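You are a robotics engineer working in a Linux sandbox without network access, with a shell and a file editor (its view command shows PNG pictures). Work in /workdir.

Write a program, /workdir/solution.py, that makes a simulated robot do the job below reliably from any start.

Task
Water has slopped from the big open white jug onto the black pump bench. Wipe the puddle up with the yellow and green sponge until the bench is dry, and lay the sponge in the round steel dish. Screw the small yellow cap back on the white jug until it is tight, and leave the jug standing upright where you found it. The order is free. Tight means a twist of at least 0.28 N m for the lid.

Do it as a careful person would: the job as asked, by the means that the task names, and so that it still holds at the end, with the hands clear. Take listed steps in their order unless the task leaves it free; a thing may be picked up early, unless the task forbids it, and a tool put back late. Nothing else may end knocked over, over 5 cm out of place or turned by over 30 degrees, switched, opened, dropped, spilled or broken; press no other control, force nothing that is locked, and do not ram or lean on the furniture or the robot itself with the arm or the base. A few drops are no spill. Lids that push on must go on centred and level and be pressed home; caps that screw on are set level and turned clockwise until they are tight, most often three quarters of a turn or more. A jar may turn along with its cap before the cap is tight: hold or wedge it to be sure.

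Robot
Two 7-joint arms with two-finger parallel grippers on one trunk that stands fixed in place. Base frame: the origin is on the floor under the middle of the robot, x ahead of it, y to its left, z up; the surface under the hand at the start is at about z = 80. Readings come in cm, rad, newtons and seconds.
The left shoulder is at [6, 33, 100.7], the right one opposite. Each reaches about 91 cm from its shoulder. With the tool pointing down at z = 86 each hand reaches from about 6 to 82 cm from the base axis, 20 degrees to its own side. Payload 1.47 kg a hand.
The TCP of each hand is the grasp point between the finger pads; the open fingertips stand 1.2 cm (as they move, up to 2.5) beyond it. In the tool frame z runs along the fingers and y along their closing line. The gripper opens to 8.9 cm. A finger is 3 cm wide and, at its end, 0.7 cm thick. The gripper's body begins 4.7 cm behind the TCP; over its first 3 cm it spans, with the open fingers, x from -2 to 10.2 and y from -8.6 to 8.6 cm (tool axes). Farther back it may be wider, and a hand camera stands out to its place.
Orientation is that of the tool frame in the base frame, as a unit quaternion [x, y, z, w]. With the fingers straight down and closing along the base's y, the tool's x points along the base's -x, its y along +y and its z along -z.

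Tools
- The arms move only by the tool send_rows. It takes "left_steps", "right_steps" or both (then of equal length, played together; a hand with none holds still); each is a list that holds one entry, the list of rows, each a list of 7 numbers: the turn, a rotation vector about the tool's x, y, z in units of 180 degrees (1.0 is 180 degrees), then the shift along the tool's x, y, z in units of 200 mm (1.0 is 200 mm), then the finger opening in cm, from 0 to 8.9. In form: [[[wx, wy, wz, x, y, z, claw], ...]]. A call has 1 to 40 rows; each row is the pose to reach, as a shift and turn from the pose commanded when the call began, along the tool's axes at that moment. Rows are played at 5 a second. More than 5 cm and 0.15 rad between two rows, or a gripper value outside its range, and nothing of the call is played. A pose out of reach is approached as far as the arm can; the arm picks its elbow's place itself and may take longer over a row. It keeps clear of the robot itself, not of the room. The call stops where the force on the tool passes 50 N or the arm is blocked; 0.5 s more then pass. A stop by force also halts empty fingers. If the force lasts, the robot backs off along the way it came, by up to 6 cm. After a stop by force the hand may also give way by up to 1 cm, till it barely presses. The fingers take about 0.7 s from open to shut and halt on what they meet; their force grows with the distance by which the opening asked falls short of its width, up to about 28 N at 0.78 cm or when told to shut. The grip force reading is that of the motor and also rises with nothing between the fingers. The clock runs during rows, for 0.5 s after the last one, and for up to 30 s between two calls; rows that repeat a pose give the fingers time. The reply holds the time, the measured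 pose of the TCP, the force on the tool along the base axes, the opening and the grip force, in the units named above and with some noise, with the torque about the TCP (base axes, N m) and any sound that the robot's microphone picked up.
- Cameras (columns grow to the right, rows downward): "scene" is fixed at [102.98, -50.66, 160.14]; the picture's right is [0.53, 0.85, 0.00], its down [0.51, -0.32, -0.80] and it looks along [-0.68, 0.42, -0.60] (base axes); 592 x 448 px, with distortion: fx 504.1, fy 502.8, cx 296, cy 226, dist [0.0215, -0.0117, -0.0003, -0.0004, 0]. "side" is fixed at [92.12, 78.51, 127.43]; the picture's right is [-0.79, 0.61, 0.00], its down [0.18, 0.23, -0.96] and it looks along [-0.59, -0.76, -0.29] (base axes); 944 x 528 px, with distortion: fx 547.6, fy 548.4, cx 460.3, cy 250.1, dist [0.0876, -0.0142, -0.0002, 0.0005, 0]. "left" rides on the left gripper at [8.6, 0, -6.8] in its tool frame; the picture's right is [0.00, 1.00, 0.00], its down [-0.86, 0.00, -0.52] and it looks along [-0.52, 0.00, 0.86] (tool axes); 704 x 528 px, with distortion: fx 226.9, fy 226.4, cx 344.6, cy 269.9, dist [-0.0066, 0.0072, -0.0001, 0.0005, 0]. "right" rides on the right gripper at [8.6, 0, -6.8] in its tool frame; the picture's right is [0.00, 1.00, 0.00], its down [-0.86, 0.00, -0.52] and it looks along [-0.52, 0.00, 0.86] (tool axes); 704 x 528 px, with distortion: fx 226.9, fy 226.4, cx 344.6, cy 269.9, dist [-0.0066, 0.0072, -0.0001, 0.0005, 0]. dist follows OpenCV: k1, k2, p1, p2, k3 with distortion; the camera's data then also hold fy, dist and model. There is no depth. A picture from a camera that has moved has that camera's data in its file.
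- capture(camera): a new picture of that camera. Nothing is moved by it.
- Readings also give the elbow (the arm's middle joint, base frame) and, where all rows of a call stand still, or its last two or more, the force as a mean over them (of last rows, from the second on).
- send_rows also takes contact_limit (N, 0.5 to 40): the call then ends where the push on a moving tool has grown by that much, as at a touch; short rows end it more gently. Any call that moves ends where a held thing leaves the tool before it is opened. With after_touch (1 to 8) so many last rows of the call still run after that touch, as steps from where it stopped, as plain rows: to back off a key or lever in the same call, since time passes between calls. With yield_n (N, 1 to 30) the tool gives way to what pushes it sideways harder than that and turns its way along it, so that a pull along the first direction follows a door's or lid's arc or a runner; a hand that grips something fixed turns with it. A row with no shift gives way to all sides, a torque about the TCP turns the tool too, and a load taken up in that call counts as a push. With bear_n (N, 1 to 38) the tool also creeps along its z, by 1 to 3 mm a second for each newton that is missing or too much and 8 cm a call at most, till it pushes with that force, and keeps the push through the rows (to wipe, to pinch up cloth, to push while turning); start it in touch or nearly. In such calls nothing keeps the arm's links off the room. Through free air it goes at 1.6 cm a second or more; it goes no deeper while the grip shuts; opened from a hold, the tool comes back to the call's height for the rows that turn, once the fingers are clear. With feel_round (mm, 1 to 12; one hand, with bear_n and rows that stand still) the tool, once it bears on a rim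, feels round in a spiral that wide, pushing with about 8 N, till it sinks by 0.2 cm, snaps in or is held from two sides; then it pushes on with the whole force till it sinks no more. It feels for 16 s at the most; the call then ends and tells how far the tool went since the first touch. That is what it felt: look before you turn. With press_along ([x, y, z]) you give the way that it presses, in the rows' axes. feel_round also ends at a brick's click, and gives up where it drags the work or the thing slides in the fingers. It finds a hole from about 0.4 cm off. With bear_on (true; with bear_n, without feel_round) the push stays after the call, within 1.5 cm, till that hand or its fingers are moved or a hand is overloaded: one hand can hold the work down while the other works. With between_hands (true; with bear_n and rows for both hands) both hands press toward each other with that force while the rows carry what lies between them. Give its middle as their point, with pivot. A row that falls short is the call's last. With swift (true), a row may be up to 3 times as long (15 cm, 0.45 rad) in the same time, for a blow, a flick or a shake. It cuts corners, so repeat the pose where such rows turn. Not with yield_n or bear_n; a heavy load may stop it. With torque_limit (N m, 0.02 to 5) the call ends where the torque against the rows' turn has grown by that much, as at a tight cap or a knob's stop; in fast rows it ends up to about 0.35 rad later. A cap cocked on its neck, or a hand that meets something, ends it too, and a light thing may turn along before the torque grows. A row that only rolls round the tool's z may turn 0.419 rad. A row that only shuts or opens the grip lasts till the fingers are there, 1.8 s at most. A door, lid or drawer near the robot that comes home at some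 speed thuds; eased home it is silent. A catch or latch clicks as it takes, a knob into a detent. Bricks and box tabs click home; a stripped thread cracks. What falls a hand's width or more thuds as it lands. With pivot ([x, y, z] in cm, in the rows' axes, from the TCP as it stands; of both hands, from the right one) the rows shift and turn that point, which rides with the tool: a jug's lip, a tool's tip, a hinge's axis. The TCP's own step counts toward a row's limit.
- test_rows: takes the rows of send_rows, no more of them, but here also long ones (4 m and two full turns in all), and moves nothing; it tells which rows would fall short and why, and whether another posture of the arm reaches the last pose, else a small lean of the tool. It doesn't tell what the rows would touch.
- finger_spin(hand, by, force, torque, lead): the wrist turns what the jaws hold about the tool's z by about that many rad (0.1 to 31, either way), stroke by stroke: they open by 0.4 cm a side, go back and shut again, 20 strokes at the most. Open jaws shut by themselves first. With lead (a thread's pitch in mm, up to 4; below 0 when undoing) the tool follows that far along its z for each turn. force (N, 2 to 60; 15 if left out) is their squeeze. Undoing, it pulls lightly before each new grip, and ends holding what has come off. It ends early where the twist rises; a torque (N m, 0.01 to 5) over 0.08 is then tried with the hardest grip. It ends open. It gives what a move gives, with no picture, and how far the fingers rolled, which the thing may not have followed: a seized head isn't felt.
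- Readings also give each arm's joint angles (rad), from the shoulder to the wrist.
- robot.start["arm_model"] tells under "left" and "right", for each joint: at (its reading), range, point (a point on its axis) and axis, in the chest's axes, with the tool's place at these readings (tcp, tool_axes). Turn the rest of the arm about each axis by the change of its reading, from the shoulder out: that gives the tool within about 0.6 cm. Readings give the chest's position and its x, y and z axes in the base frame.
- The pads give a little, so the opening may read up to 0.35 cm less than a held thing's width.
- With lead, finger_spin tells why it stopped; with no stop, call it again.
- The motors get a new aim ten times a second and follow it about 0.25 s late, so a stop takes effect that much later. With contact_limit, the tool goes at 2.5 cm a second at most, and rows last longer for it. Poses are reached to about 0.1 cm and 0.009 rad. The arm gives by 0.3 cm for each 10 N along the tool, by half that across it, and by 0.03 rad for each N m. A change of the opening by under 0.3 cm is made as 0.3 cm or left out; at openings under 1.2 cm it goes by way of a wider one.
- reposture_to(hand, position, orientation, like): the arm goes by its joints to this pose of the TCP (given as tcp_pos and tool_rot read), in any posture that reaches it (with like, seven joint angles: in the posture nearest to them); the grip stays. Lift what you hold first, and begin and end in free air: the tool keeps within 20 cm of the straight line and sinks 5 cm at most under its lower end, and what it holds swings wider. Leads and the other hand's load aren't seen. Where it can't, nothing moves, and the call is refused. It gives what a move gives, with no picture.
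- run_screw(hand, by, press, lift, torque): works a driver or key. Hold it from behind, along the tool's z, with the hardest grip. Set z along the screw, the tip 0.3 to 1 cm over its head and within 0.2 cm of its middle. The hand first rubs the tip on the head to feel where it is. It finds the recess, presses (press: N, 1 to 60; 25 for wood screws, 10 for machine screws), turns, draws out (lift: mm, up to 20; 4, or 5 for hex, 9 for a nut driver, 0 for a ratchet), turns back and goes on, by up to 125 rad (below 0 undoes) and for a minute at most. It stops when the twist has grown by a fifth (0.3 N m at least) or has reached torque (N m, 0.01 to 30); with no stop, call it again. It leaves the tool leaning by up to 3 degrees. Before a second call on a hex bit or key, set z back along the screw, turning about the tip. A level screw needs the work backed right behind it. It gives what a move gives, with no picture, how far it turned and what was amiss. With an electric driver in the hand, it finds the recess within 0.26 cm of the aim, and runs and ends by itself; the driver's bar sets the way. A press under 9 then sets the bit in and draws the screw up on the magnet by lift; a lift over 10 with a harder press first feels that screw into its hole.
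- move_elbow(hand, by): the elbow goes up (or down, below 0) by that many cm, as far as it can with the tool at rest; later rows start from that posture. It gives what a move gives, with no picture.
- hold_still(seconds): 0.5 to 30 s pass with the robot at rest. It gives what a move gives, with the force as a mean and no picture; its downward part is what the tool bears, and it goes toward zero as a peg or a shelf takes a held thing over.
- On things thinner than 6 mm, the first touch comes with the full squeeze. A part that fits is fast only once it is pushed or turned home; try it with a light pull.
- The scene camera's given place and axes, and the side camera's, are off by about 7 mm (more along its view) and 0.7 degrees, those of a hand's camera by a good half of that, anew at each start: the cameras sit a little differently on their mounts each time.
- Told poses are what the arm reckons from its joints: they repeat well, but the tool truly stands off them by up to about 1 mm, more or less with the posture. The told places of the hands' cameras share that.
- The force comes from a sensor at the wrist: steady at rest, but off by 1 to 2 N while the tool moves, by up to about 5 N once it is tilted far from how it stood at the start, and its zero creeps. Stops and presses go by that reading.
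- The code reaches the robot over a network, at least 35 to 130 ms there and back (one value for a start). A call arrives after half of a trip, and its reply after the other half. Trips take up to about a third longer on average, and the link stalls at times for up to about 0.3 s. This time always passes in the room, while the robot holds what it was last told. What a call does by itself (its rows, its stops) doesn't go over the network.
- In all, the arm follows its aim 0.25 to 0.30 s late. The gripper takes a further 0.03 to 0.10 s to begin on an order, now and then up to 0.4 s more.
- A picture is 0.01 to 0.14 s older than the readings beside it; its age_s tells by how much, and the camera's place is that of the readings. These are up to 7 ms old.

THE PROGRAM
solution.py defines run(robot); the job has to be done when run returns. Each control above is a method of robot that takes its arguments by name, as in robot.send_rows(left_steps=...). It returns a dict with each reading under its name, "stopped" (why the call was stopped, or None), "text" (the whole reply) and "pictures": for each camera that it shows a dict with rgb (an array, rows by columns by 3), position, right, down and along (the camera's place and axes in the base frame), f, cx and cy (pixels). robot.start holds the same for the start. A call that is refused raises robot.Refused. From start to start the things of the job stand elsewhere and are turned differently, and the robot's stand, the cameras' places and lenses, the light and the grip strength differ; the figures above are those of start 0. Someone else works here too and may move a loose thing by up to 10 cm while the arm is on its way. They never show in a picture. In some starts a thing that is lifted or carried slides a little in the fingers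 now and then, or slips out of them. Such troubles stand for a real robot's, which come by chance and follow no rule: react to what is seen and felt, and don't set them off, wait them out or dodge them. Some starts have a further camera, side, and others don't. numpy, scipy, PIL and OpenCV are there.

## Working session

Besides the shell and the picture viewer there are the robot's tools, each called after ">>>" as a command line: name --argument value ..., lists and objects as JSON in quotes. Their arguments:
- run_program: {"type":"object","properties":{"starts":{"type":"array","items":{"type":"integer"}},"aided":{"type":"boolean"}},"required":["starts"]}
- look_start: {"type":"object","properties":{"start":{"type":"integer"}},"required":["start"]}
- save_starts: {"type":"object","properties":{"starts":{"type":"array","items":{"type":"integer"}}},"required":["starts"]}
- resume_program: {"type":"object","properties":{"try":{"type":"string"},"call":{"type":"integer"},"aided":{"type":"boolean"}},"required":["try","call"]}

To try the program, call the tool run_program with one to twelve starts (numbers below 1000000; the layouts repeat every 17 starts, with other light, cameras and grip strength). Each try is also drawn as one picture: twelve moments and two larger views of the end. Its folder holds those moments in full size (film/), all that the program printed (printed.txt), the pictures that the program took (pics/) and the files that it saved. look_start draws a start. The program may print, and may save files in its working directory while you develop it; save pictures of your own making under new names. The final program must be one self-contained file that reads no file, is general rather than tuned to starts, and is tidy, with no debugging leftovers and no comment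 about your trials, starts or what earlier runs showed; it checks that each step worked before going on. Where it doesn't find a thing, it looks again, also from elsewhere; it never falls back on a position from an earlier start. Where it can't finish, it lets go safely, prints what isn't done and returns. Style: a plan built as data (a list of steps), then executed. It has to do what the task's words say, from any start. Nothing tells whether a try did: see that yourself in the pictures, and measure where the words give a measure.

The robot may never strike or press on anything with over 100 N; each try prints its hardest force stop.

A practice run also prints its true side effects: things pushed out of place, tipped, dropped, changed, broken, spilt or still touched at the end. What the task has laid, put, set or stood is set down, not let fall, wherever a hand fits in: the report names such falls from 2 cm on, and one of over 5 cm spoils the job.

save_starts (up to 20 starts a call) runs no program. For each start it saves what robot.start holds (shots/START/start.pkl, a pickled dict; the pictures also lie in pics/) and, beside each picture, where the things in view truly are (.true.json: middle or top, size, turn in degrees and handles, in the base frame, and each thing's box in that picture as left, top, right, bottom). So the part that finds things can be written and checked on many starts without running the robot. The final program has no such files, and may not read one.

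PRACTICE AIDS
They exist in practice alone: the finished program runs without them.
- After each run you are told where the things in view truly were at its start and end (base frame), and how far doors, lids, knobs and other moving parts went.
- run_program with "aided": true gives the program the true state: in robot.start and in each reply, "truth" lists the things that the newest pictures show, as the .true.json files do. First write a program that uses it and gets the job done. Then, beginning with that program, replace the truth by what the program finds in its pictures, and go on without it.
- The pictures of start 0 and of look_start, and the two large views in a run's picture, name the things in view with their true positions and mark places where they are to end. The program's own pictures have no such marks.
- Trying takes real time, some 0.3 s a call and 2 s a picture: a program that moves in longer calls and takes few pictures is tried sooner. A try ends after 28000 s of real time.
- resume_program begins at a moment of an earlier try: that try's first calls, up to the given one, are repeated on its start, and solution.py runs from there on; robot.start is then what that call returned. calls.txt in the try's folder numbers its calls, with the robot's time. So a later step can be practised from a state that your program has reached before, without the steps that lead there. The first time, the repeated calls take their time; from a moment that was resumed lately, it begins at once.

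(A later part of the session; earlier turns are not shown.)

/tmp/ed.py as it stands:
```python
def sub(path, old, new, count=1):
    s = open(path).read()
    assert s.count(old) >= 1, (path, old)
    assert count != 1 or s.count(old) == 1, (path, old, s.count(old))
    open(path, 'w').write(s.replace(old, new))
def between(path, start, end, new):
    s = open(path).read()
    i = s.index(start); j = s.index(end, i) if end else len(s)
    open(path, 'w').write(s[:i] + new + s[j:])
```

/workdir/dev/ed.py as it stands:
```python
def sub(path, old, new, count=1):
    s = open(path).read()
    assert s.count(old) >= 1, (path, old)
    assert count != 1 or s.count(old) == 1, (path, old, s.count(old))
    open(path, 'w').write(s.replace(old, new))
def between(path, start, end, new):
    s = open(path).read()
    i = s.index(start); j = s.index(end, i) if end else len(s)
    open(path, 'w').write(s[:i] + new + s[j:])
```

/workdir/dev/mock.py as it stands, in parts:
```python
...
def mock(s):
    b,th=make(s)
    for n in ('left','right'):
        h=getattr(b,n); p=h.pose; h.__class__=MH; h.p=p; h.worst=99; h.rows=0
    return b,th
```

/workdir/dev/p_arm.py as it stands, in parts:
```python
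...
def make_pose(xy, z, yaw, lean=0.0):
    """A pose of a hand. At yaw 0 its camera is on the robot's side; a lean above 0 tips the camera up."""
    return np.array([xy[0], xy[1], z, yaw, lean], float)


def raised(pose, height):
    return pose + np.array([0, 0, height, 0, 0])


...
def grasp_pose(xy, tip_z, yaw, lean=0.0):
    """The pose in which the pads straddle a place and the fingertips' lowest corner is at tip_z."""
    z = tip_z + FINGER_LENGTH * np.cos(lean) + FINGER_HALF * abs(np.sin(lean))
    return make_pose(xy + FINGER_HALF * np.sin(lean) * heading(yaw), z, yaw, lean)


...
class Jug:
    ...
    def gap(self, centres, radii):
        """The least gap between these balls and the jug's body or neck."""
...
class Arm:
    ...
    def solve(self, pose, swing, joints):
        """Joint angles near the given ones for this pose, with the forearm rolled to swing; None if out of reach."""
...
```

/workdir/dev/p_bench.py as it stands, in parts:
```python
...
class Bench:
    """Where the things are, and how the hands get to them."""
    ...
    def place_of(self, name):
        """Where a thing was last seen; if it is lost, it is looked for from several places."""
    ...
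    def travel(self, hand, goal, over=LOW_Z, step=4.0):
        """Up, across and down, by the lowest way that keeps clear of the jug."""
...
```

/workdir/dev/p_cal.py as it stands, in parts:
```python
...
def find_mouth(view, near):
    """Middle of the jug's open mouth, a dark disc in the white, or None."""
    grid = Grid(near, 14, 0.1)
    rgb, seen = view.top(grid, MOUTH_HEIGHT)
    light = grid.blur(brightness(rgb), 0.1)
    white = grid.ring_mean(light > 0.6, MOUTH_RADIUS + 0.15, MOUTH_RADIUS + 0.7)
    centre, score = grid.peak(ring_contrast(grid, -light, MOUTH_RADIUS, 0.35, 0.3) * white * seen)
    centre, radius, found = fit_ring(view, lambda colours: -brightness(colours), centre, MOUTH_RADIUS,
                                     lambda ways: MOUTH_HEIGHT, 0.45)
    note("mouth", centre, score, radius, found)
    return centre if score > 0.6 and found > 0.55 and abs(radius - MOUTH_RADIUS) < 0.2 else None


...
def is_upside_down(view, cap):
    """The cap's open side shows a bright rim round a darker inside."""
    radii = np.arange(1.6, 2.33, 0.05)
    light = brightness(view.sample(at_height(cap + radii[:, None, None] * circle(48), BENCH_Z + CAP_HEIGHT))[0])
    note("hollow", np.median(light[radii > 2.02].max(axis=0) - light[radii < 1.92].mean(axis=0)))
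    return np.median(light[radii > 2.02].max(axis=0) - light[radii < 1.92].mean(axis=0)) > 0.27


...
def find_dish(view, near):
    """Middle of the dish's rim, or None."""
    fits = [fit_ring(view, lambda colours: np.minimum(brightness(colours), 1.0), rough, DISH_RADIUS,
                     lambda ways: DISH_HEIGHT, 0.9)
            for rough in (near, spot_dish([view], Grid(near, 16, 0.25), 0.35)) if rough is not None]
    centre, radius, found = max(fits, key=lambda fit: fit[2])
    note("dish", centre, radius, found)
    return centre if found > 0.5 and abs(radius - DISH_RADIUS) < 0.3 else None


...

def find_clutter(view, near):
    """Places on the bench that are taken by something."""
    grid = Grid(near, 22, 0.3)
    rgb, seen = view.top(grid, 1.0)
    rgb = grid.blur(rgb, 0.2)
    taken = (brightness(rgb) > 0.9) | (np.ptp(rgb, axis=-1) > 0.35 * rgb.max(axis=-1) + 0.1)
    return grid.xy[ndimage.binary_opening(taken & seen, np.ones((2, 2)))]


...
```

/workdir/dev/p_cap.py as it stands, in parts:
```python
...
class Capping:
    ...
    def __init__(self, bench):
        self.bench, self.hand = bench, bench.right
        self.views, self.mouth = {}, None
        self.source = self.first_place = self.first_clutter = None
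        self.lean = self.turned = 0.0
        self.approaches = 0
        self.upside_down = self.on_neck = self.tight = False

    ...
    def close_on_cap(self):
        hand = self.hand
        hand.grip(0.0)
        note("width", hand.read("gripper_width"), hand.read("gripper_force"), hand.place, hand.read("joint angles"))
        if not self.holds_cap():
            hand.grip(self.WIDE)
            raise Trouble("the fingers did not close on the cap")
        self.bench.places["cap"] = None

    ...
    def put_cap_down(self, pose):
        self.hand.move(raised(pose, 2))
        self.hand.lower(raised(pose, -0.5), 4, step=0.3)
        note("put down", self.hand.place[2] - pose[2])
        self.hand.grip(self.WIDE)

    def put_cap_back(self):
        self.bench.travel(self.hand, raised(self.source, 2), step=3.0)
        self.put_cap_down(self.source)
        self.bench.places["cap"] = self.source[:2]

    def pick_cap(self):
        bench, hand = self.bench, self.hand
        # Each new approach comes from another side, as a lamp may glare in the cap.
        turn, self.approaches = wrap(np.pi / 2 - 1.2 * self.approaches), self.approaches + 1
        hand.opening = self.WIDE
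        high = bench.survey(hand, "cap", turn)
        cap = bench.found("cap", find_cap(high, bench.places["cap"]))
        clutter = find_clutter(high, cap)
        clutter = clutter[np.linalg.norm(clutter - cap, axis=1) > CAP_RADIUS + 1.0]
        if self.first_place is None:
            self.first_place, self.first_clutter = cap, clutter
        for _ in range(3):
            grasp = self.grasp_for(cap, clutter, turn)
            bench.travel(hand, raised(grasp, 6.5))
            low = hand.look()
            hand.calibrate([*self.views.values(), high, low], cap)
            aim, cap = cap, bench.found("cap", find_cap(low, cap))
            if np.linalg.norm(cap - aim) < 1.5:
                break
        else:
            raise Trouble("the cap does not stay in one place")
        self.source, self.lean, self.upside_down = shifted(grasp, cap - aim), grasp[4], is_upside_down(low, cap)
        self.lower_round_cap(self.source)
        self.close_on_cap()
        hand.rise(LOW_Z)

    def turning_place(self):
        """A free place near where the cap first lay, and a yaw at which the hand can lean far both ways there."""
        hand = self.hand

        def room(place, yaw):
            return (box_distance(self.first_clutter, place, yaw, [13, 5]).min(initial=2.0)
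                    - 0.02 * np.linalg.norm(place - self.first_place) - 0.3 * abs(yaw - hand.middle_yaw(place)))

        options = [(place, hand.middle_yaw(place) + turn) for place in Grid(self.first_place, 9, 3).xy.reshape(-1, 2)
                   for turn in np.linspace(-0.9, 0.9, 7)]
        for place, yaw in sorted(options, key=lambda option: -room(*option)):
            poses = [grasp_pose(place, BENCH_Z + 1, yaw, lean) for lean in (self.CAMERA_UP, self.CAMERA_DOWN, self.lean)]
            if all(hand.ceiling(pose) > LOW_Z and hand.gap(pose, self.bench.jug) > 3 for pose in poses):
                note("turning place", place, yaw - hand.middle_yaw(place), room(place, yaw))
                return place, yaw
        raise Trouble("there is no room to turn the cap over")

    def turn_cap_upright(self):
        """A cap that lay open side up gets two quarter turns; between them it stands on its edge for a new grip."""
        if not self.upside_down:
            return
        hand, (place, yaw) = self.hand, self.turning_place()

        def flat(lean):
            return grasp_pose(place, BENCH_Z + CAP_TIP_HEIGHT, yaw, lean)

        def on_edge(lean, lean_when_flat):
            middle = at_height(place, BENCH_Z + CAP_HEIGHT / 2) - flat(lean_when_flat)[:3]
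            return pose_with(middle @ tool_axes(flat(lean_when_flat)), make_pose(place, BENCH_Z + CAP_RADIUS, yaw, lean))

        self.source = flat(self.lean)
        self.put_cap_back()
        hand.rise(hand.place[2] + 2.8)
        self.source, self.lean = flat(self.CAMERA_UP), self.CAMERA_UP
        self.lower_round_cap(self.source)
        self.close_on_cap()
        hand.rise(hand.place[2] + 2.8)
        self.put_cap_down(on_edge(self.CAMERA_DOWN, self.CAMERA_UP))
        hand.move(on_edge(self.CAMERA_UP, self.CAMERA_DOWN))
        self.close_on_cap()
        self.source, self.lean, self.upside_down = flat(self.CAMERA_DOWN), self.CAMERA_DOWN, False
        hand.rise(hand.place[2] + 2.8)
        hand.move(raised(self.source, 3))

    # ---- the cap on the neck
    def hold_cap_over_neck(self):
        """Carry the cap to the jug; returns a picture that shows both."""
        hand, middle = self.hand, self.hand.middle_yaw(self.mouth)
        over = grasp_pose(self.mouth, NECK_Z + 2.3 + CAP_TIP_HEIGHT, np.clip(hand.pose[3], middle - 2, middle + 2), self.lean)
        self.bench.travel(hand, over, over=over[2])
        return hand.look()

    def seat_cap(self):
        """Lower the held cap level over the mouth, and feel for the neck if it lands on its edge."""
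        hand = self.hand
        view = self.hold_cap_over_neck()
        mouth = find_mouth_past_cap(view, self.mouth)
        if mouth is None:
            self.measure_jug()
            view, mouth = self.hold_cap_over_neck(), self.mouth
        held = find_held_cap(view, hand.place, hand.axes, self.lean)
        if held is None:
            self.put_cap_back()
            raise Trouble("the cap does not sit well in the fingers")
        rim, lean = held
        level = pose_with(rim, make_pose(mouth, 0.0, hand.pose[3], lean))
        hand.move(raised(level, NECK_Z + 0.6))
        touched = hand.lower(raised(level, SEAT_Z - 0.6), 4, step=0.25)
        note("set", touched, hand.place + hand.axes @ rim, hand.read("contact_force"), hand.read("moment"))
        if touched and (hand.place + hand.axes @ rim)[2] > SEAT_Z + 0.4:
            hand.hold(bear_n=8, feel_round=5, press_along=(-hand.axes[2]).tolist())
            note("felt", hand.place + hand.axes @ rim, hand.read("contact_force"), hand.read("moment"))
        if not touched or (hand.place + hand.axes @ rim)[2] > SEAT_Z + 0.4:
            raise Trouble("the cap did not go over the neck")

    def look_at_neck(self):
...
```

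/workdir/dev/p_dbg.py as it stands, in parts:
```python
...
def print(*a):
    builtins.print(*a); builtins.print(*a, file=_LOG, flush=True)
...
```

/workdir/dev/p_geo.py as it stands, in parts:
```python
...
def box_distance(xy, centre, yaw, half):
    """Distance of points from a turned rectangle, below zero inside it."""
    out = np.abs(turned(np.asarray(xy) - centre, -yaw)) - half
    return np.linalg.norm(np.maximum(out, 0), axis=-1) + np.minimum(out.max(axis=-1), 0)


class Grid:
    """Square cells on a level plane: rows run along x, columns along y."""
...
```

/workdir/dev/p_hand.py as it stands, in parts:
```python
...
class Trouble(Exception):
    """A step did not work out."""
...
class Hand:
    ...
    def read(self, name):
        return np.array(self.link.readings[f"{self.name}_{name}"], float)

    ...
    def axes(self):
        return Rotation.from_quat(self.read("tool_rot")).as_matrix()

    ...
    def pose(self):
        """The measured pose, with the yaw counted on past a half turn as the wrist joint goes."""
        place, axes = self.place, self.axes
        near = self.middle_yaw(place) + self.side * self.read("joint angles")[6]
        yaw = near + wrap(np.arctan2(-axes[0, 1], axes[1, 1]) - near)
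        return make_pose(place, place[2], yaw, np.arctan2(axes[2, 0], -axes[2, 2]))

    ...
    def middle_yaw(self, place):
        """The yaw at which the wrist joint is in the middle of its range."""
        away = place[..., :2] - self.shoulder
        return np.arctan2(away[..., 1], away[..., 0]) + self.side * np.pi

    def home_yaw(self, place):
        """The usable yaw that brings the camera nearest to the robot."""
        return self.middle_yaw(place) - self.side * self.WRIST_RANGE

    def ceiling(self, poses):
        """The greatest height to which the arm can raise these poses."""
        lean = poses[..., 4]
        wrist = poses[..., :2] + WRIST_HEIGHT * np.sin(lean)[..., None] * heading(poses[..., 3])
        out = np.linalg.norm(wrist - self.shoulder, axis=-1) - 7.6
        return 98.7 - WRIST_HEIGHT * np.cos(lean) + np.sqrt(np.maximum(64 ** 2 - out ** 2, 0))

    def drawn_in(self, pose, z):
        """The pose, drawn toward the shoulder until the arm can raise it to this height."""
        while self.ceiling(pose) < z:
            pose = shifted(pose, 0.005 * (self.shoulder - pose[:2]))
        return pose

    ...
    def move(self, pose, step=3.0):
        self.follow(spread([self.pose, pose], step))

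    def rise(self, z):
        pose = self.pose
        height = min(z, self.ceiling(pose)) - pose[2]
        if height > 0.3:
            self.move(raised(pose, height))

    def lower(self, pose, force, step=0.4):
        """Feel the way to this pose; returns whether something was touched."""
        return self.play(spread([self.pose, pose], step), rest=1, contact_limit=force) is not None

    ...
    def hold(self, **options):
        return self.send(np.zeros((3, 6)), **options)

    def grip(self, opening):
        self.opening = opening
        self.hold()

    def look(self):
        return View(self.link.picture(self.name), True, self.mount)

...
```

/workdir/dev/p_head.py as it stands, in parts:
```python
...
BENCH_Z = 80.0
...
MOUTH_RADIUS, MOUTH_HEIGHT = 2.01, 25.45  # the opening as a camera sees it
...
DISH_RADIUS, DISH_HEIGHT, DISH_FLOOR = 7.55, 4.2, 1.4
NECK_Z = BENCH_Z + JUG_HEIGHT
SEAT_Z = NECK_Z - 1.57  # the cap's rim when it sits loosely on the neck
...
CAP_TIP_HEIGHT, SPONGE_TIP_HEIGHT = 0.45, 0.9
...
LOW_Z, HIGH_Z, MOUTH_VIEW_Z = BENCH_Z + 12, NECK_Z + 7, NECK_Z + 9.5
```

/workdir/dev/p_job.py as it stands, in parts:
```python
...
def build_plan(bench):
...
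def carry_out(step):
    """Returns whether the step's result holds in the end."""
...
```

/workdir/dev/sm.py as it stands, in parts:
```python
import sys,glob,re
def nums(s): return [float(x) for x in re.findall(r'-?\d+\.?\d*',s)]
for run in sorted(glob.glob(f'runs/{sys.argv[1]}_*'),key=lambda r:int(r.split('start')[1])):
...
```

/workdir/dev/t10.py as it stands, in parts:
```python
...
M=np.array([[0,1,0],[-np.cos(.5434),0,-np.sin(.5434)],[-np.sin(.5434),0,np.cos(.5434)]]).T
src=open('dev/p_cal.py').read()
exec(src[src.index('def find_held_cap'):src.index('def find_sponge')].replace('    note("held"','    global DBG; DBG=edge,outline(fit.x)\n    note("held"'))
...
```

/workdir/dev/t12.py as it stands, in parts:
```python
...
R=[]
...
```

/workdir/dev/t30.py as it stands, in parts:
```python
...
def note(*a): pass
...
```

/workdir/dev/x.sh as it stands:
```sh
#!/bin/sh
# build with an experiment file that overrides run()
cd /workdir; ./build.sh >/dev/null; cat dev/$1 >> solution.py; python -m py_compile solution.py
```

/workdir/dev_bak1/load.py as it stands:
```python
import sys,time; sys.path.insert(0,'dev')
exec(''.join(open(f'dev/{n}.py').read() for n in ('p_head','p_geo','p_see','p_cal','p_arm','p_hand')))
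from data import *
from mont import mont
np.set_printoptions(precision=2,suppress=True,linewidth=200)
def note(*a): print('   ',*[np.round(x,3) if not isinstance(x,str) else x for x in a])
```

View /workdir/runs/018_start4/film.png

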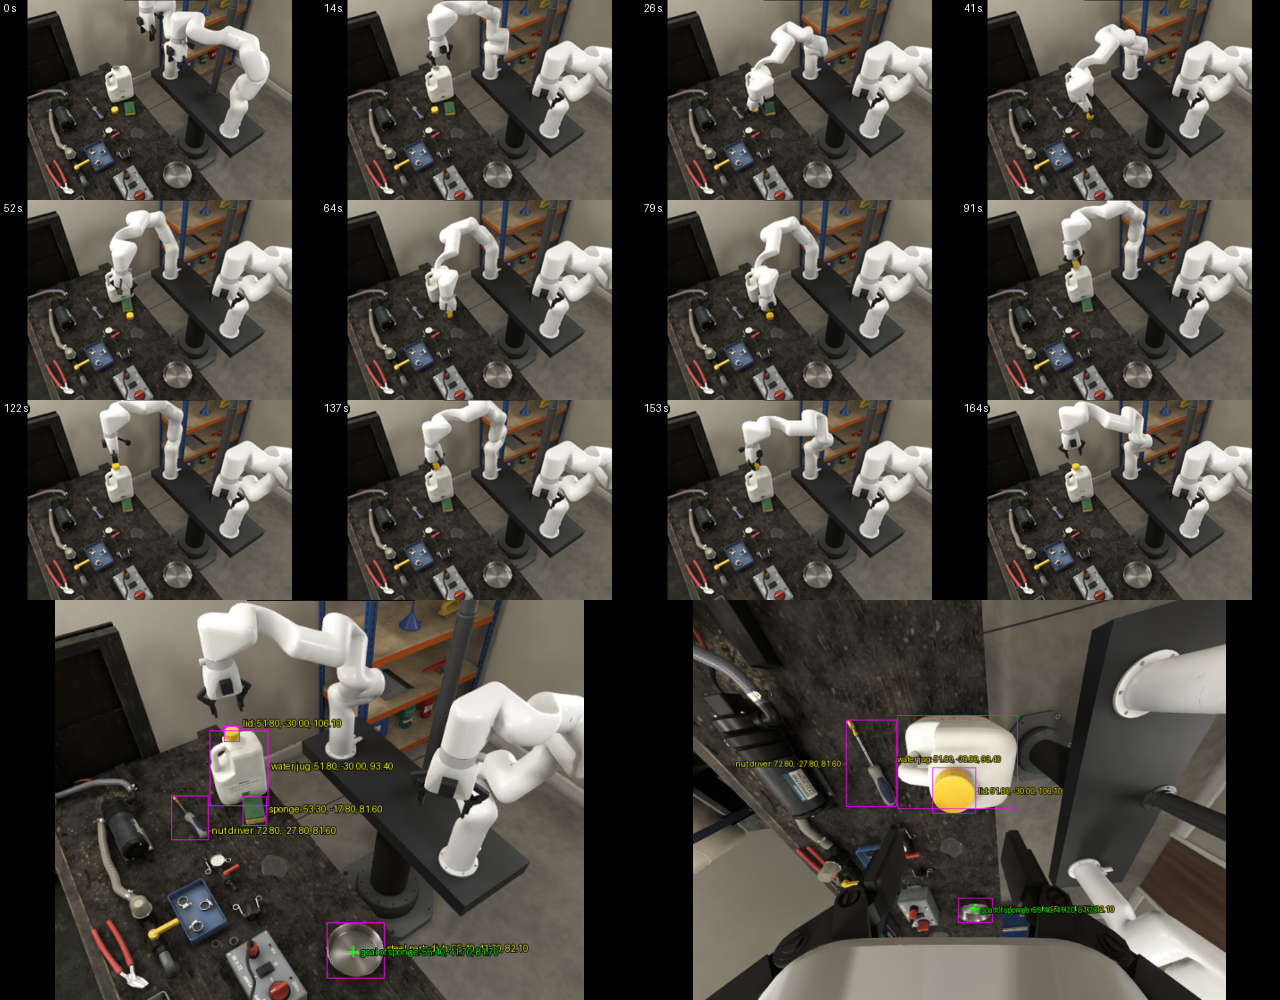

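```bash
cd /workdir && python dev/sm.py 016 | cut -c1-200; python - <<'E'
import glob,re,numpy as np
def nums(s): return [float(x) for x in re.findall(r'-?\d+\.?\d*(?:e-?\d+)?',s)]
for key in ('mouth','mount right','mount left','dish [','cap ['):
    rows=[]
    for f in sorted(glob.glob('runs/01[4-8]_*/log.txt')):
        for l in open(f):
            if l.startswith(key): rows.append(nums(l))
    n=max(set(map(len,rows)),key=[len(r) for r in rows].count)
    a=np.array([r for r in rows if len(r)==n])
    print(key,len(a)); print(np.round(np.percentile(a,[0,2,10,50,90,98,100],axis=0),3))
E
```

```text
016_start12 tw [4.64, 0.41] held [-0.018, 0.07, -0.041, 0.011, 0.133] felt [[-0.13, -0.08, -1.58]] sp 4.7-4.8 ['[0. 0. 0.]']
016_start15 tw [4.8, 0.4] held [0.057, 0.15, -0.005, 0.004, 0.101] felt [] sp 4.9-5.1 ['[0. 0. 0.]']
016_start17 tw [4.64, 0.48] held [0.021, 0.062, -0.061, 0.006, 0.087] felt [[-0.02, 0.16, 0.03]] sp 4.8-4.9 ['[0. 0. 0.]']
016_start18 tw [4.57, 0.44] held [0.032, -0.115, -0.047, -0.008, 0.117] felt [[-0.15, 0.09, -1.59]] sp 5.0-5.0 ['[0. 0. 0.]']
016_start22 tw [4.57, 0.45] held [0.066, -0.07, -0.037, 0.001, 0.102] felt [[-0.16, 0.06, -1.56]] sp 4.8-4.9 ['[0. 0. 0.]']
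016_start23 tw [4.64, 0.5] held [0.207, -0.002, -0.131, -0.031, 0.151] felt [] sp 4.9-4.9 ['[0. 0. 0.]']
016_start25 tw [4.64, 0.44] held [-0.034, 0.008, -0.051, -0.003, 0.119] felt [] sp 4.7-4.9 ['[0.225 0.    0.   ]']
016_start28 tw [4.64, 0.45] held [0.051, -0.032, -0.038, 0.019, 0.096] felt [[-0.21, 0.08, -1.55]] sp 4.7-4.8 ['[0. 0. 0.]']
016_start29 tw [4.64, 0.47] held [-0.087, -0.039, 0.165, 0.026, 0.142] felt [] sp 4.8-4.8 ['[0. 0. 0.]']
016_start30 tw [4.57, 0.45] held [0.132, -0.002, -0.072, -0.036, 0.12] felt [] sp 4.7-4.9 ['[0. 0. 0.]']
016_start31 tw [4.71, 0.45] held [0.001, 0.066, -0.062, 0.016, 0.123] felt [] sp 4.9-5.0 ['[0. 0. 0.]']
016_start37 tw [4.64, 0.43] held [0.089, 0.03, -0.209, -0.018, 0.113] felt [[0.02, 0.4, -1.55]] sp 4.7-4.9 ['[0. 0. 0.]']
mouth 201
[[ 41.375 -56.849   0.83    1.776   0.625]
 [ 41.395 -56.82    0.89    1.801   0.722]
 [ 41.8   -55.922   0.969   1.822   0.764]
 [ 47.9   -42.831   1.      1.871   0.889]
 [ 51.899 -30.165   1.      1.99    1.   ]
 [ 53.608 -29.928   1.      2.189   1.   ]
 [ 53.641 -29.919   1.      2.244   1.   ]]
mount right 55
[[-6.520e-01 -3.410e-01 -6.220e-01 -1.000e-02 -7.000e-03 -1.200e-02]
 [-6.200e-01 -3.120e-01 -5.850e-01 -7.000e-03 -7.000e-03 -1.100e-02]
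 [-5.190e-01 -2.420e-01 -4.470e-01 -7.000e-03 -5.000e-03 -6.000e-03]
 [ 5.000e-03  6.700e-02 -7.800e-02  0.000e+00  1.000e-03  0.000e+00]
 [ 3.930e-01  4.580e-01  4.730e-01  8.000e-03  6.000e-03  5.000e-03]
 [ 6.100e-01  5.400e-01  1.227e+00  1.000e-02  9.000e-03  1.100e-02]
 [ 6.710e-01  6.400e-01  1.245e+00  1.100e-02  1.200e-02  1.300e-02]]
mount left 27
[[-0.389 -0.398 -0.881 -0.01  -0.009 -0.006]
 [-0.366 -0.39  -0.866 -0.009 -0.007 -0.004]
 [-0.309 -0.265 -0.666 -0.005 -0.003 -0.001]
 [-0.03   0.071 -0.098  0.     0.002  0.002]
 [ 0.196  0.486  0.306  0.005  0.005  0.004]
 [ 0.38   0.757  0.388  0.007  0.007  0.005]
 [ 0.474  0.767  0.425  0.008  0.009  0.006]]
dish [ 54
[[41.9   21.05  42.029 21.438  7.401  0.222]
 [42.54  21.442 42.04  21.442  7.416  0.237]
 [46.028 26.673 45.706 26.613  7.493  0.363]
 [54.55  40.718 54.581 40.591  7.559  0.701]
 [58.993 45.186 59.032 44.826  7.62   1.   ]
 [63.809 50.91  63.829 50.743  7.634  1.   ]
 [64.343 51.033 63.843 50.783  7.642  1.   ]]
cap [ 212
[[ 41.177 -56.622   2.288   0.319]
 [ 41.667 -56.424   2.305   0.819]
 [ 44.428 -50.16    2.327   0.944]
 [ 51.528 -30.096   2.416   1.   ]
 [ 61.918 -14.129   2.482   1.   ]
 [ 67.301 -13.802   2.535   1.   ]
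 [ 72.933  -9.04    2.593   1.   ]]
```

```bash
cd /workdir && cat dev/load.py dev/mock.py dev/t19.py | head -150; sed -n 60,70p runs/018_start11/calls.txt | cut -c1-250
```

```text
import sys,time; sys.path.insert(0,'dev')
exec(''.join(open(f'dev/{n}.py').read() for n in ('p_head','p_geo','p_arm','p_see','p_cal','p_hand','p_bench','p_cap','p_wipe','p_job')))
from data import *
from mont import mont
np.set_printoptions(precision=2,suppress=True,linewidth=200)
def note(*a): print('   ',*[np.round(x,3) if not isinstance(x,str) else x for x in a])
exec(open('dev/load.py').read())
def note(*a): pass
class Fake:
    class Refused(Exception): pass
def make(s):
    d,th=start(s); r=Fake(); r.start=d
    b=Bench.__new__(Bench); b.link=Link(r); b.left,b.right=Hand(b.link,'left'),Hand(b.link,'right')
    return b,th
class MH(Hand):
    pose=property(lambda self:self.p.copy()); place=property(lambda self:self.p[:3].copy())
    def follow(self,poses):
        allp=np.vstack([self.p,poses]); dp=np.diff(allp,axis=0)
        assert np.linalg.norm(dp[:,:3],axis=1).max()<5 and np.linalg.norm(dp[:,3:],axis=1).max()<.15
        self.worst=min(self.worst,min(self.gap(p,self.true) for p in poses[::2]))
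        self.rows+=len(poses); self.p=poses[-1].copy()
def mock(s):
    b,th=make(s)
    for n in ('left','right'):
        h=getattr(b,n); p=h.pose; h.__class__=MH; h.p=p; h.worst=99; h.rows=0
    return b,th
exec(open('dev/mock.py').read())
rng=np.random.default_rng(int(sys.argv[1])); N=int(sys.argv[2])
for s in range(17):
  for k in range(N):
    b,th=mock(s); J=th['water jug']; jug=np.array(J['centre'][:2]); jy=np.radians(J['yaw']); cap=np.array(CAP[s],float); sp=np.array(th['sponge']['centre'][:2]); al=spyaw(th['sponge'])
    what='-'
    if N>1:
        sh=heading(rng.uniform(0,7))*rng.uniform(5,10); what=rng.choice(['jug','cap','cap','sp'])
        if what=='jug': jug=jug+sh
        if what=='cap': cap=cap+sh
        if what=='sp': sp=sp+sh
        if box_distance(cap,jug,jy,JUG_HALF)<3.4 or box_distance(sp,jug,jy,JUG_HALF)<6: continue
    b.jug=Jug(jug,jy,JUG_HALF); R,L=b.right,b.left; R.true=L.true=b.jug; b.places=dict(cap=cap,jug=jug,sponge=sp,dish=np.array(th['steel parts dish']['centre'][:2]))
    C=Capping(b); W=Wiping(b); t=time.time(); msg=''
    def view(turn):
        yaw=R.middle_yaw(jug)+turn; b.travel(R,make_pose(jug+8.6*heading(yaw),MOUTH_VIEW_Z,yaw),over=HIGH_Z)
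    R.look=L.look=lambda:None
    try:
        b.make_way_for(R); view(np.pi/2); view(-np.pi/2); b.survey(R,'cap',np.pi/2)
        g=C.grasp_for(cap,np.zeros((0,2)),np.pi/2); b.travel(R,raised(g,6.5)); R.move(g); R.rise(LOW_Z); view(np.pi/2*np.sign(g[3]-R.middle_yaw(g)))
        msg+='cap turn %.2f lean %.2f gap %.1f viewz %.1f'%(g[3]-R.middle_yaw(g),g[4],R.gap(g,b.jug),R.p[2])
        b.survey(L,'sponge',-2.75); g=W.grasp_for(sp,al)
        if g is None: msg+=' SLIDE'
        else: b.travel(L,raised(g,7),over=g[2]+7); L.move(g)
    except Trouble as e: msg+=' TROUBLE '+str(e)
    if N==1 or 'TROUBLE' in msg or min(R.worst,L.worst)<1.5: print(s,what,cap,jug,msg,'worst %.1f %.1f rows %d %d t %.1f'%(R.worst,L.worst,R.rows,L.rows,time.time()-t))
60 117.6 s send_rows
61 119.2 s send_rows
62 120.3 s send_rows
63 123.7 s send_rows
64 129.0 s send_rows
65 130.1 s send_rows
66 130.8 s send_rows
67 131.6 s send_rows
68 136.1 s send_rows
69 136.1 s capture
70 141.9 s send_rows
```

```bash
cd /workdir && cat > dev/t31.py <<'E'
exec(open('dev/mock.py').read())
b,th=mock(11); R=b.right
m=np.array([47.47,-56.42]); mid=R.middle_yaw(m)
for lean in (0,-0.27,-0.52,0.6):
  print('lean',lean)
  for turn in np.linspace(-2.5,2.5,11):
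    p=grasp_pose(m,NECK_Z+2.3+CAP_TIP_HEIGHT,mid+turn,lean)
    near=[np.pi-R.side*mid,0.4,0,1.9,0,0.9,R.side*turn]
    js=[R.arm.solve(p,s,near) for s in (-0.2,0.3,0.9)]
    print('  ',turn,round(float(R.ceiling(p)-p[2]),1),[None if j is None else np.round(j[[3,5]],2).tolist() for j in js])
print(R.arm.ranges)
E
python dev/t31.py
```

```text
lean 0
   -2.5 12.1 [[1.59, 1.56], [1.59, 1.58], [1.52, 1.93]]
   -2.0 12.1 [[1.59, 1.56], [1.59, 1.58], [1.52, 1.93]]
   -1.5 12.1 [[1.59, 1.56], [1.59, 1.58], [1.52, 1.93]]
   -1.0 12.1 [[1.59, 1.56], [1.59, 1.58], [1.52, 1.93]]
   -0.5 12.1 [[1.59, 1.56], [1.59, 1.58], [1.52, 1.93]]
   0.0 12.1 [[1.59, 1.56], [1.59, 1.58], [1.52, 1.93]]
   0.5 12.1 [[1.59, 1.56], [1.59, 1.58], [1.52, 1.93]]
   1.0 12.1 [[1.59, 1.56], [1.59, 1.58], [1.52, 1.93]]
   1.5 12.1 [[1.59, 1.56], [1.59, 1.58], [1.52, 1.93]]
   2.0 12.1 [[1.59, 1.56], [1.59, 1.58], [1.52, 1.93]]
   2.5 12.1 [[1.59, 1.56], [1.59, 1.58], None]
lean -0.27
   -2.5 16.5 [[1.86, 1.27], [1.85, 1.29], [1.79, 1.65]]
   -2.0 14.5 [[1.73, 1.41], [1.73, 1.43], [1.66, 1.79]]
   -1.5 11.9 [[1.56, 1.58], [1.56, 1.61], [1.49, 1.96]]
   -1.0 9.1 [[1.38, 1.76], [1.37, 1.79], [1.3, 2.11]]
   -0.5 7.0 [[1.22, 1.9], [1.22, 1.92], [1.15, 2.22]]
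   0.0 6.2 [[1.16, 1.95], [1.16, 1.98], [1.08, 2.26]]
   0.5 7.0 [[1.22, 1.9], [1.22, 1.92], [1.15, 2.22]]
   1.0 9.1 [[1.38, 1.76], [1.37, 1.79], [1.3, 2.11]]
   1.5 11.9 [[1.56, 1.58], [1.56, 1.61], [1.49, 1.96]]
   2.0 14.5 [[1.73, 1.41], [1.73, 1.43], [1.66, 1.79]]
   2.5 16.5 [[1.86, 1.27], [1.85, 1.29], None]
lean -0.52
   -2.5 21.3 [[2.09, 0.99], [2.08, 1.01], [2.02, 1.34]]
   -2.0 17.7 [[1.87, 1.26], [1.86, 1.28], [1.8, 1.63]]
   -1.5 12.7 [[1.56, 1.58], [1.55, 1.61], [1.49, 1.96]]
   -1.0 7.1 [[1.19, 1.93], [1.18, 1.95], [1.11, 2.25]]
   -0.5 2.6 [[0.74, 2.27], [0.74, 2.28], [0.66, 2.47]]
   0.0 0.8 [None, None, None]
   0.5 2.6 [[0.74, 2.27], [0.74, 2.28], [0.65, 2.47]]
   1.0 7.1 [[1.18, 1.93], [1.18, 1.95], [1.11, 2.25]]
   1.5 12.7 [[1.56, 1.59], [1.55, 1.61], [1.49, 1.96]]
   2.0 17.7 [[1.87, 1.26], [1.86, 1.28], [1.8, 1.63]]
   2.5 21.3 [[2.09, 0.99], [2.08, 1.01], None]
lean 0.6
   -2.5 2.6 [[0.7, 2.29], [0.7, 2.31], [0.61, 2.49]]
   -2.0 8.5 [[1.26, 1.87], [1.25, 1.89], [1.18, 2.2]]
   -1.5 14.9 [[1.67, 1.47], [1.66, 1.49], [1.6, 1.85]]
   -1.0 20.3 [[1.99, 1.11], [1.99, 1.13], [1.92, 1.48]]
   -0.5 23.7 [[2.21, 0.84], [2.2, 0.86], [2.14, 1.17]]
   0.0 24.8 [[2.28, 0.74], [2.28, 0.75], [2.22, 1.04]]
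   0.5 23.7 [[2.21, 0.84], [2.2, 0.86], [2.14, 1.17]]
   1.0 20.3 [[1.99, 1.11], [1.99, 1.13], [1.92, 1.48]]
   1.5 14.9 [[1.67, 1.47], [1.66, 1.49], [1.6, 1.85]]
   2.0 8.5 [[1.26, 1.87], [1.25, 1.89], [1.18, 2.2]]
   2.5 2.6 [[0.71, 2.29], [0.7, 2.31], [0.61, 2.49]]
[[-3.05  3.05]
 [-2.02  2.06]
 [-3.05  3.05]
 [-0.05  3.16]
 [-3.05  3.05]
 [-1.66  3.11]
 [-3.05  3.05]]
```

```bash
cd /workdir && cp -r dev dev_bak3 && python - <<'E'
import sys; sys.path.insert(0,'dev')
from ed import *
f='dev/p_cap.py'
sub('dev/p_cal.py','abs(radius - MOUTH_RADIUS) < 0.2','abs(radius - MOUTH_RADIUS) < 0.4')
sub('dev/p_cal.py','abs(radius - DISH_RADIUS) < 0.3','abs(radius - DISH_RADIUS) < 0.45')
sub('dev/p_cal.py','''    note("hollow", np.median(light[radii > 2.02].max(axis=0) - light[radii < 1.92].mean(axis=0)))
    return np.median(light[radii > 2.02].max(axis=0) - light[radii < 1.92].mean(axis=0)) > 0.27
''','''    rim_over_inside = np.median(light[radii > 2.02].max(axis=0) - light[radii < 1.92].mean(axis=0))
    note("hollow", rim_over_inside)
    return rim_over_inside > 0.27
''')
sub(f,'self.source = self.first_place = self.first_clutter = None','self.source = self.first_place = None')
sub(f,'self.first_place, self.first_clutter = cap, clutter','self.first_place = cap')
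between(f,'    def turning_place(self):','    def turn_cap_upright','''    def turning_place(self):
        """A free place between the puddle and where the cap first lay, and a yaw for leaning far both ways there."""
        bench, hand = self.bench, self.hand
        puddle = bench.place_of("puddle")
        middle = (self.first_place + puddle) / 2
        bench.travel(hand, hand.drawn_in(make_pose(middle, BENCH_Z + 30, hand.home_yaw(middle)), BENCH_Z + 30))
        clutter = find_clutter(hand.look(), middle, 30)

        def room(place, yaw):
            return (box_distance(clutter, place, yaw, [13, 5]).min(initial=2.0) + min(np.linalg.norm(place - puddle) - 7, 0)
                    - 0.02 * np.linalg.norm(place - middle) - 0.3 * abs(yaw - hand.middle_yaw(place)))

        options = [(place, hand.middle_yaw(place) + turn) for place in Grid(middle, np.array([12, 18]), 2).xy.reshape(-1, 2)
                   for turn in np.linspace(-1.0, 1.0, 9)]
        for place, yaw in sorted(options, key=lambda option: -room(*option)):
            poses = [grasp_pose(place, BENCH_Z + 1, yaw, lean) for lean in (self.CAMERA_UP, self.CAMERA_DOWN, self.lean)]
            if all(hand.ceiling(pose) > LOW_Z and hand.gap(pose, bench.jug) > 3 for pose in poses):
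                note("turning place", place, yaw - hand.middle_yaw(place), room(place, yaw), middle)
                return place, yaw
        raise Trouble("there is no room to turn the cap over")

''')
sub(f,'''        self.source, self.lean, self.upside_down = flat(self.CAMERA_DOWN), self.CAMERA_DOWN, False
        hand.rise(hand.place[2] + 2.8)
        hand.move(raised(self.source, 3))
''','''        hand.rise(hand.place[2] + 2.8)
        self.put_cap_down(flat(self.CAMERA_DOWN))
        hand.rise(LOW_Z)
''')
sub(f,'''        self.hand.grip(self.WIDE)

    def put_cap_back(self):
        self.bench.travel(self.hand, raised(self.source, 2), step=3.0)
        self.put_cap_down(self.source)
        self.bench.places["cap"] = self.source[:2]
''','''        self.hand.grip(self.WIDE)
        self.bench.places["cap"] = pose[:2]

    def put_cap_back(self):
        self.bench.travel(self.hand, raised(self.source, 2), step=3.0)
        self.put_cap_down(self.source)
''')
sub(f,'''        hand, middle = self.hand, self.hand.middle_yaw(self.mouth)
        over = grasp_pose(self.mouth, NECK_Z + 2.3 + CAP_TIP_HEIGHT, np.clip(hand.pose[3], middle - 2, middle + 2), self.lean)
''','''        hand = self.hand
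        poses = [grasp_pose(self.mouth, NECK_Z + 2.3 + CAP_TIP_HEIGHT, yaw, self.lean)
                 for yaw in hand.middle_yaw(self.mouth) + np.linspace(-2, 2, 21)]
        over = max(poses, key=lambda pose: min(hand.ceiling(pose) - pose[2], 6) - abs(pose[3] - hand.pose[3]))
''')
sub(f,'''        hand.move(raised(level, NECK_Z + 0.6))
        touched = hand.lower(raised(level, SEAT_Z - 0.6), 4, step=0.25)
        note("set", touched, hand.place + hand.axes @ rim, hand.read("contact_force"), hand.read("moment"))
        if touched and (hand.place + hand.axes @ rim)[2] > SEAT_Z + 0.4:
            hand.hold(bear_n=8, feel_round=5, press_along=(-hand.axes[2]).tolist())
            note("felt", hand.place + hand.axes @ rim, hand.read("contact_force"), hand.read("moment"))
        if not touched or (hand.place + hand.axes @ rim)[2] > SEAT_Z + 0.4:
            raise Trouble("the cap did not go over the neck")
''','''
        def is_down():
            note("set", hand.place + hand.axes @ rim, hand.read("contact_force"), hand.read("moment"))
            return (hand.place + hand.axes @ rim)[2] < SEAT_Z + 0.4

        hand.move(raised(level, NECK_Z + 0.6))
        for _ in range(2):
            if not hand.lower(raised(level, SEAT_Z - 0.6), 4, step=0.25):
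                raise Trouble("the cap did not meet the neck")
            if is_down():
                return
        hand.hold(bear_n=8, feel_round=5, press_along=(-hand.axes[2]).tolist())
        if not is_down():
            raise Trouble("the cap did not go over the neck")
''')
sub('dev/p_cal.py','''def find_clutter(view, near):
    """Places on the bench that are taken by something."""
    grid = Grid(near, 22, 0.3)''','''def find_clutter(view, near, within=22):
    """Places on the bench that are taken by something."""
    grid = Grid(near, within, 0.3)''')
E
cat > dev/e9.py <<'E'

# experiment: turn the cap over on purpose, then let the plan deal with it
def run(robot):
    bench = Bench(robot)
    plan = build_plan(bench)
    carry_out(plan[1])
    cap = plan[1].act.__self__
    cap.upside_down = True
    try:
        cap.turn_cap_upright()
    except Trouble as t:
        print("Trouble (forced flip)", t)
        return
    note("NOW THE PLAN")
    for step in plan[:5]:
        if not carry_out(step):
            note("FAILED", step.aim)
E
sh dev/x.sh e9.py
```

```text
(no output)
```

>>> run_program --starts '[4,8,11,2,13,16]' --aided true

```text
start 4: the program ran to its end; ended at 248 s after 124 calls; force stops 0; side effects: sponge was laid on the spill, not wiped over it; picture: runs/019_start4/film.png
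truly, at the start (base frame, cm): sponge middle [53.3, -14.2, 81.6]; steel parts dish middle [55.4, 41.7, 82.1], turned 131.0 degrees; water jug middle [51.7, -30.0, 93.4], turned -10.0 degrees
truly, at the end (base frame, cm): sponge middle [53.3, -14.2, 81.6]; steel parts dish middle [55.4, 41.7, 82.1], turned 131.0 degrees; water jug middle [51.7, -29.9, 93.4], turned -10.0 degrees; lid middle [51.7, -29.9, 106.1], turned 130.0 degrees; nut driver middle [72.8, -27.8, 81.6], turned 94.0 degrees
truly, parts that move: pump outlet clamp screw turns from 0 (shut) to 720 (open) degrees: 630 at the start, 630 to 630 on the way, 630 at the end; gauge coupler first cam lever turns from 0 (shut) to 125 (open) degrees: 0 at the start, 0 to 0 on the way, 0 at the end; test valve lever turns from 0 (shut) to 90 (open) degrees: 0 at the start, 0 to 0 on the way, 0 at the end; gauge coupler second cam lever turns from 0 (shut) to 125 (open) degrees: 0 at the start, 0 to 0 on the way, 0 at the end; spare clamp screw turns from 0 (shut) to 720 (open) degrees: 0 at the start, 0 to 0 on the way, 0 at the end; dust cap second cam lever turns from 0 (shut) to 125 (open) degrees: -0 at the start, -0 to -0 on the way, -0 at the end; dust cap first cam lever turns from 0 (shut) to 125 (open) degrees: -0 at the start, -0 to -0 on the way, -0 at the end; gauge needle turns from 0 (shut) to 270 (open) degrees: 0 at the start, 0 to 0 on the way, 0 at the end
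Trouble while trying to pick up the cap: the right hand did not reach [56.5 -3.4 92. ]: stopped in row 5 (right hand): the held thing left the tool; the commanded pose is now the measured one.

start 8: the program ran to its end; ended at 213 s after 113 calls; force stops 0; side effects: sponge was laid on the spill, not wiped over it; picture: runs/019_start8/film.png
truly, at the start (base frame, cm): sponge middle [66.4, -3.5, 81.6]; steel parts dish middle [63.9, 45.4, 82.1], turned -20.0 degrees; water jug middle [53.1, -31.8, 93.4], turned -92.0 degrees
truly, at the end (base frame, cm): sponge middle [66.4, -3.5, 81.6]; steel parts dish middle [63.9, 45.4, 82.1], turned -20.0 degrees; water jug middle [53.0, -31.8, 93.4], turned -93.0 degrees; lid middle [53.0, -31.8, 106.1], turned 123.0 degrees; nut driver middle [77.8, -22.8, 81.6], turned 94.0 degrees
truly, parts that move: gauge coupler first cam lever turns from 0 (shut) to 125 (open) degrees: 0 at the start, 0 to 0 on the way, 0 at the end; gauge coupler second cam lever turns from 0 (shut) to 125 (open) degrees: 0 at the start, 0 to 0 on the way, 0 at the end; test valve lever turns from 0 (shut) to 90 (open) degrees: 0 at the start, 0 to 0 on the way, 0 at the end; pump outlet clamp screw turns from 0 (shut) to 720 (open) degrees: 630 at the start, 630 to 630 on the way, 630 at the end; spare clamp screw turns from 0 (shut) to 720 (open) degrees: 0 at the start, 0 to 0 on the way, 0 at the end; dust cap second cam lever turns from 0 (shut) to 125 (open) degrees: -0 at the start, -0 to -0 on the way, -0 at the end; dust cap first cam lever turns from 0 (shut) to 125 (open) degrees: -0 at the start, -0 to -0 on the way, -0 at the end; gauge needle turns from 0 (shut) to 270 (open) degrees: 0 at the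 start, 0 to 0 on the way, 0 at the end

start 11: the program ran to its end; ended at 206 s after 109 calls; force stops 0; side effects: sponge was laid on the spill, not wiped over it; picture: runs/019_start11/film.png
truly, at the start (base frame, cm): sponge middle [40.2, -22.9, 81.6]; steel parts dish middle [44.2, 19.2, 82.1], turned 72.0 degrees; water jug middle [47.4, -56.5, 93.4], turned 14.0 degrees; test valve lever middle [61.6, -3.5, 84.5], turned to 0.0 degrees (shut 0.0, open 90.0); gauge needle middle [63.3, -8.1, 85.5], turned to 0.0 degrees (shut 0.0, open 270.0); dust cap second cam lever middle [59.9, 9.8, 81.8], turned to -0.0 degrees (shut 0.0, open 125.0); gauge coupler middle [63.2, -6.0, 82.7], turned -177.0 degrees
truly, at the end (base frame, cm): sponge middle [40.2, -22.9, 81.6]; steel parts dish middle [44.2, 19.2, 82.1], turned 72.0 degrees; water jug middle [47.5, -56.4, 93.4], turned 13.0 degrees; lid middle [47.5, -56.4, 106.1], turned 109.0 degrees; timber offcut middle [74.0, -61.4, 81.8], turned 90.0 degrees
truly, parts that move: test valve lever turns from 0 (shut) to 90 (open) degrees: 0 at the start, 0 to 0 on the way, 0 at the end; gauge needle turns from 0 (shut) to 270 (open) degrees: 0 at the start, 0 to 0 on the way, 0 at the end; dust cap second cam lever turns from 0 (shut) to 125 (open) degrees: -0 at the start, -0 to -0 on the way, -0 at the end; pump outlet clamp screw turns from 0 (shut) to 720 (open) degrees: 630 at the start, 630 to 630 on the way, 630 at the end; gauge coupler first cam lever turns from 0 (shut) to 125 (open) degrees: 0 at the start, 0 to 0 on the way, 0 at the end; gauge coupler second cam lever turns from 0 (shut) to 125 (open) degrees: 0 at the start, 0 to 0 on the way, 0 at the end; spare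 clamp screw turns from 0 (shut) to 720 (open) degrees: 0 at the start, 0 to 0 on the way, 0 at the end; spare clamp screw turns from 0 (shut) to 720 (open) degrees: 0 at the start, 0 to 0 on the way, 0 at the end

start 2: the program ran to its end; ended at 209 s after 109 calls; force stops 0; side effects: sponge was laid on the spill, not wiped over it; picture: runs/019_start2/film.png
truly, at the start (base frame, cm): sponge middle [43.0, -18.6, 81.6]; steel parts dish middle [53.1, 29.5, 82.1], turned -129.0 degrees; water jug middle [43.7, -45.7, 93.4], turned 52.0 degrees
truly, at the end (base frame, cm): sponge middle [43.0, -18.6, 81.6]; steel parts dish middle [53.1, 29.5, 82.1], turned -129.0 degrees; water jug middle [43.7, -45.7, 93.4], turned 52.0 degrees; lid middle [43.7, -45.7, 106.1], turned -169.0 degrees; nut driver middle [62.8, -32.8, 81.6], turned 94.0 degrees; pump outlet clamp screw middle [73.4, -50.6, 85.5], turned to 630.0 degrees (shut 0.0, open 720.0)
truly, parts that move: pump outlet clamp screw turns from 0 (shut) to 720 (open) degrees: 630 at the start, 630 to 630 on the way, 630 at the end; gauge coupler first cam lever turns from 0 (shut) to 125 (open) degrees: 0 at the start, 0 to 0 on the way, 0 at the end; gauge coupler second cam lever turns from 0 (shut) to 125 (open) degrees: 0 at the start, 0 to 0 on the way, 0 at the end; test valve lever turns from 0 (shut) to 90 (open) degrees: 0 at the start, 0 to 0 on the way, 0 at the end; spare clamp screw turns from 0 (shut) to 720 (open) degrees: 0 at the start, 0 to 0 on the way, 0 at the end; dust cap second cam lever turns from 0 (shut) to 125 (open) degrees: -0 at the start, -0 to -0 on the way, -0 at the end; dust cap first cam lever turns from 0 (shut) to 125 (open) degrees: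 -0 at the start, -0 to -0 on the way, -0 at the end; gauge needle turns from 0 (shut) to 270 (open) degrees: 0 at the start, 0 to 0 on the way, 0 at the end

start 13: the program ran to its end; ended at 41 s after 20 calls; force stops 0; side effects: sponge was laid on the spill, not wiped over it; picture: runs/019_start13/film.png
truly, at the start (base frame, cm): sponge middle [42.6, -7.2, 81.6]; steel parts dish middle [48.0, 26.1, 82.1], turned 61.0 degrees; water jug middle [44.7, -35.2, 93.4], turned -154.0 degrees
truly, at the end (base frame, cm): sponge middle [42.6, -7.2, 81.6]; steel parts dish middle [48.0, 26.1, 82.1], turned 61.0 degrees; water jug middle [44.7, -35.2, 93.4], turned -154.0 degrees; lid middle [50.1, -16.2, 81.1], turned -48.0 degrees; gauge coupler first cam lever middle [60.9, -5.9, 81.8], turned to 0.0 degrees (shut 0.0, open 125.0); nut driver middle [62.8, -27.8, 81.6], turned 94.0 degrees; test valve lever middle [61.6, 1.5, 84.5], turned to 0.0 degrees (shut 0.0, open 90.0); gauge coupler middle [63.2, -1.0, 82.7], turned -177.0 degrees; gauge coupler second cam lever middle [66.0, -5.7, 81.8], turned to 0.0 degrees (shut 0.0, open 125.0); spare clamp screw middle [71.0, 4.6, 80.9], turned to 0.0 degrees (shut 0.0, open 720.0); hose clamp middle [72.2, 6.0, 80.9], turned -170.0 degrees; dust cap second cam lever middle [59.9, 14.8, 81.8], turned to -0.0 degrees (shut 0.0, open 125.0); spare clamp screw middle [75.7, 2.9, 80.9], turned to 0.0 degrees (shut 0.0, open 720.0); hose clamp middle [77.1, 1.7, 80.9], turned 100.0 degrees; dust cap first cam lever middle [64.9, 13.9, 81.8], turned to -0.0 degrees (shut 0.0, open 125.0); dust cap middle [62.5, 15.1, 81.8], turned -10.0 degrees
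truly, parts that move: pump outlet clamp screw turns from 0 (shut) to 720 (open) degrees: 630 at the start, 630 to 630 on the way, 630 at the end; gauge coupler first cam lever turns from 0 (shut) to 125 (open) degrees: 0 at the start, 0 to 0 on the way, 0 at the end; gauge coupler second cam lever turns from 0 (shut) to 125 (open) degrees: 0 at the start, 0 to 0 on the way, 0 at the end; test valve lever turns from 0 (shut) to 90 (open) degrees: 0 at the start, 0 to 0 on the way, 0 at the end; spare clamp screw turns from 0 (shut) to 720 (open) degrees: 0 at the start, 0 to 0 on the way, 0 at the end; spare clamp screw turns from 0 (shut) to 720 (open) degrees: 0 at the start, 0 to 0 on the way, 0 at the end; dust cap second cam lever turns from 0 (shut) to 125 (open) degrees: -0 at the start, -0 to -0 on the way, -0 at the end; gauge needle turns from 0 (shut) to 270 (open) degrees: 0 at the start, 0 to 0 on the way, 0 at the end
Trouble (forced flip) the right hand did not reach [ 50.9 -14.9  84.9]: stopped in row 21 (right hand): the held thing left the tool; the commanded pose is now the measured one

start 16: the program ran to its end; ended at 211 s after 109 calls; force stops 0; side effects: sponge was laid on the spill, not wiped over it; picture: runs/019_start16/film.png
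truly, at the start (base frame, cm): sponge middle [37.2, -14.1, 81.6]; steel parts dish middle [48.8, 21.5, 82.1], turned 117.0 degrees; water jug middle [41.6, -38.8, 93.4], turned 101.0 degrees; test valve lever middle [61.6, -3.5, 84.5], turned to 0.0 degrees (shut 0.0, open 90.0); dust cap second cam lever middle [59.9, 9.8, 81.8], turned to -0.0 degrees (shut 0.0, open 125.0); gauge coupler middle [63.2, -6.0, 82.7], turned -177.0 degrees
truly, at the end (base frame, cm): sponge middle [37.2, -14.1, 81.6]; steel parts dish middle [48.8, 21.5, 82.1], turned 117.0 degrees; water jug middle [41.6, -38.8, 93.4], turned 101.0 degrees; lid middle [41.6, -38.8, 106.1], turned -134.0 degrees; nut driver middle [62.8, -32.8, 81.6], turned 94.0 degrees
truly, parts that move: test valve lever turns from 0 (shut) to 90 (open) degrees: 0 at the start, 0 to 0 on the way, 0 at the end; dust cap second cam lever turns from 0 (shut) to 125 (open) degrees: -0 at the start, -0 to -0 on the way, -0 at the end; gauge coupler first cam lever turns from 0 (shut) to 125 (open) degrees: 0 at the start, 0 to 0 on the way, 0 at the end; gauge coupler second cam lever turns from 0 (shut) to 125 (open) degrees: 0 at the start, 0 to 0 on the way, 0 at the end; pump outlet clamp screw turns from 0 (shut) to 720 (open) degrees: 630 at the start, 630 to 630 on the way, 630 at the end; dust cap first cam lever turns from 0 (shut) to 125 (open) degrees: -0 at the start, -0 to -0 on the way, -0 at the end; gauge needle turns from 0 (shut) to 270 (open) degrees: 0 at the start, 0 to 0 on the way, 0 at the end; pump rocker switch turns from -12 (shut) to 12 (open) degrees: -12 at the start, -12 to -12 on the way, -12 at the end
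```

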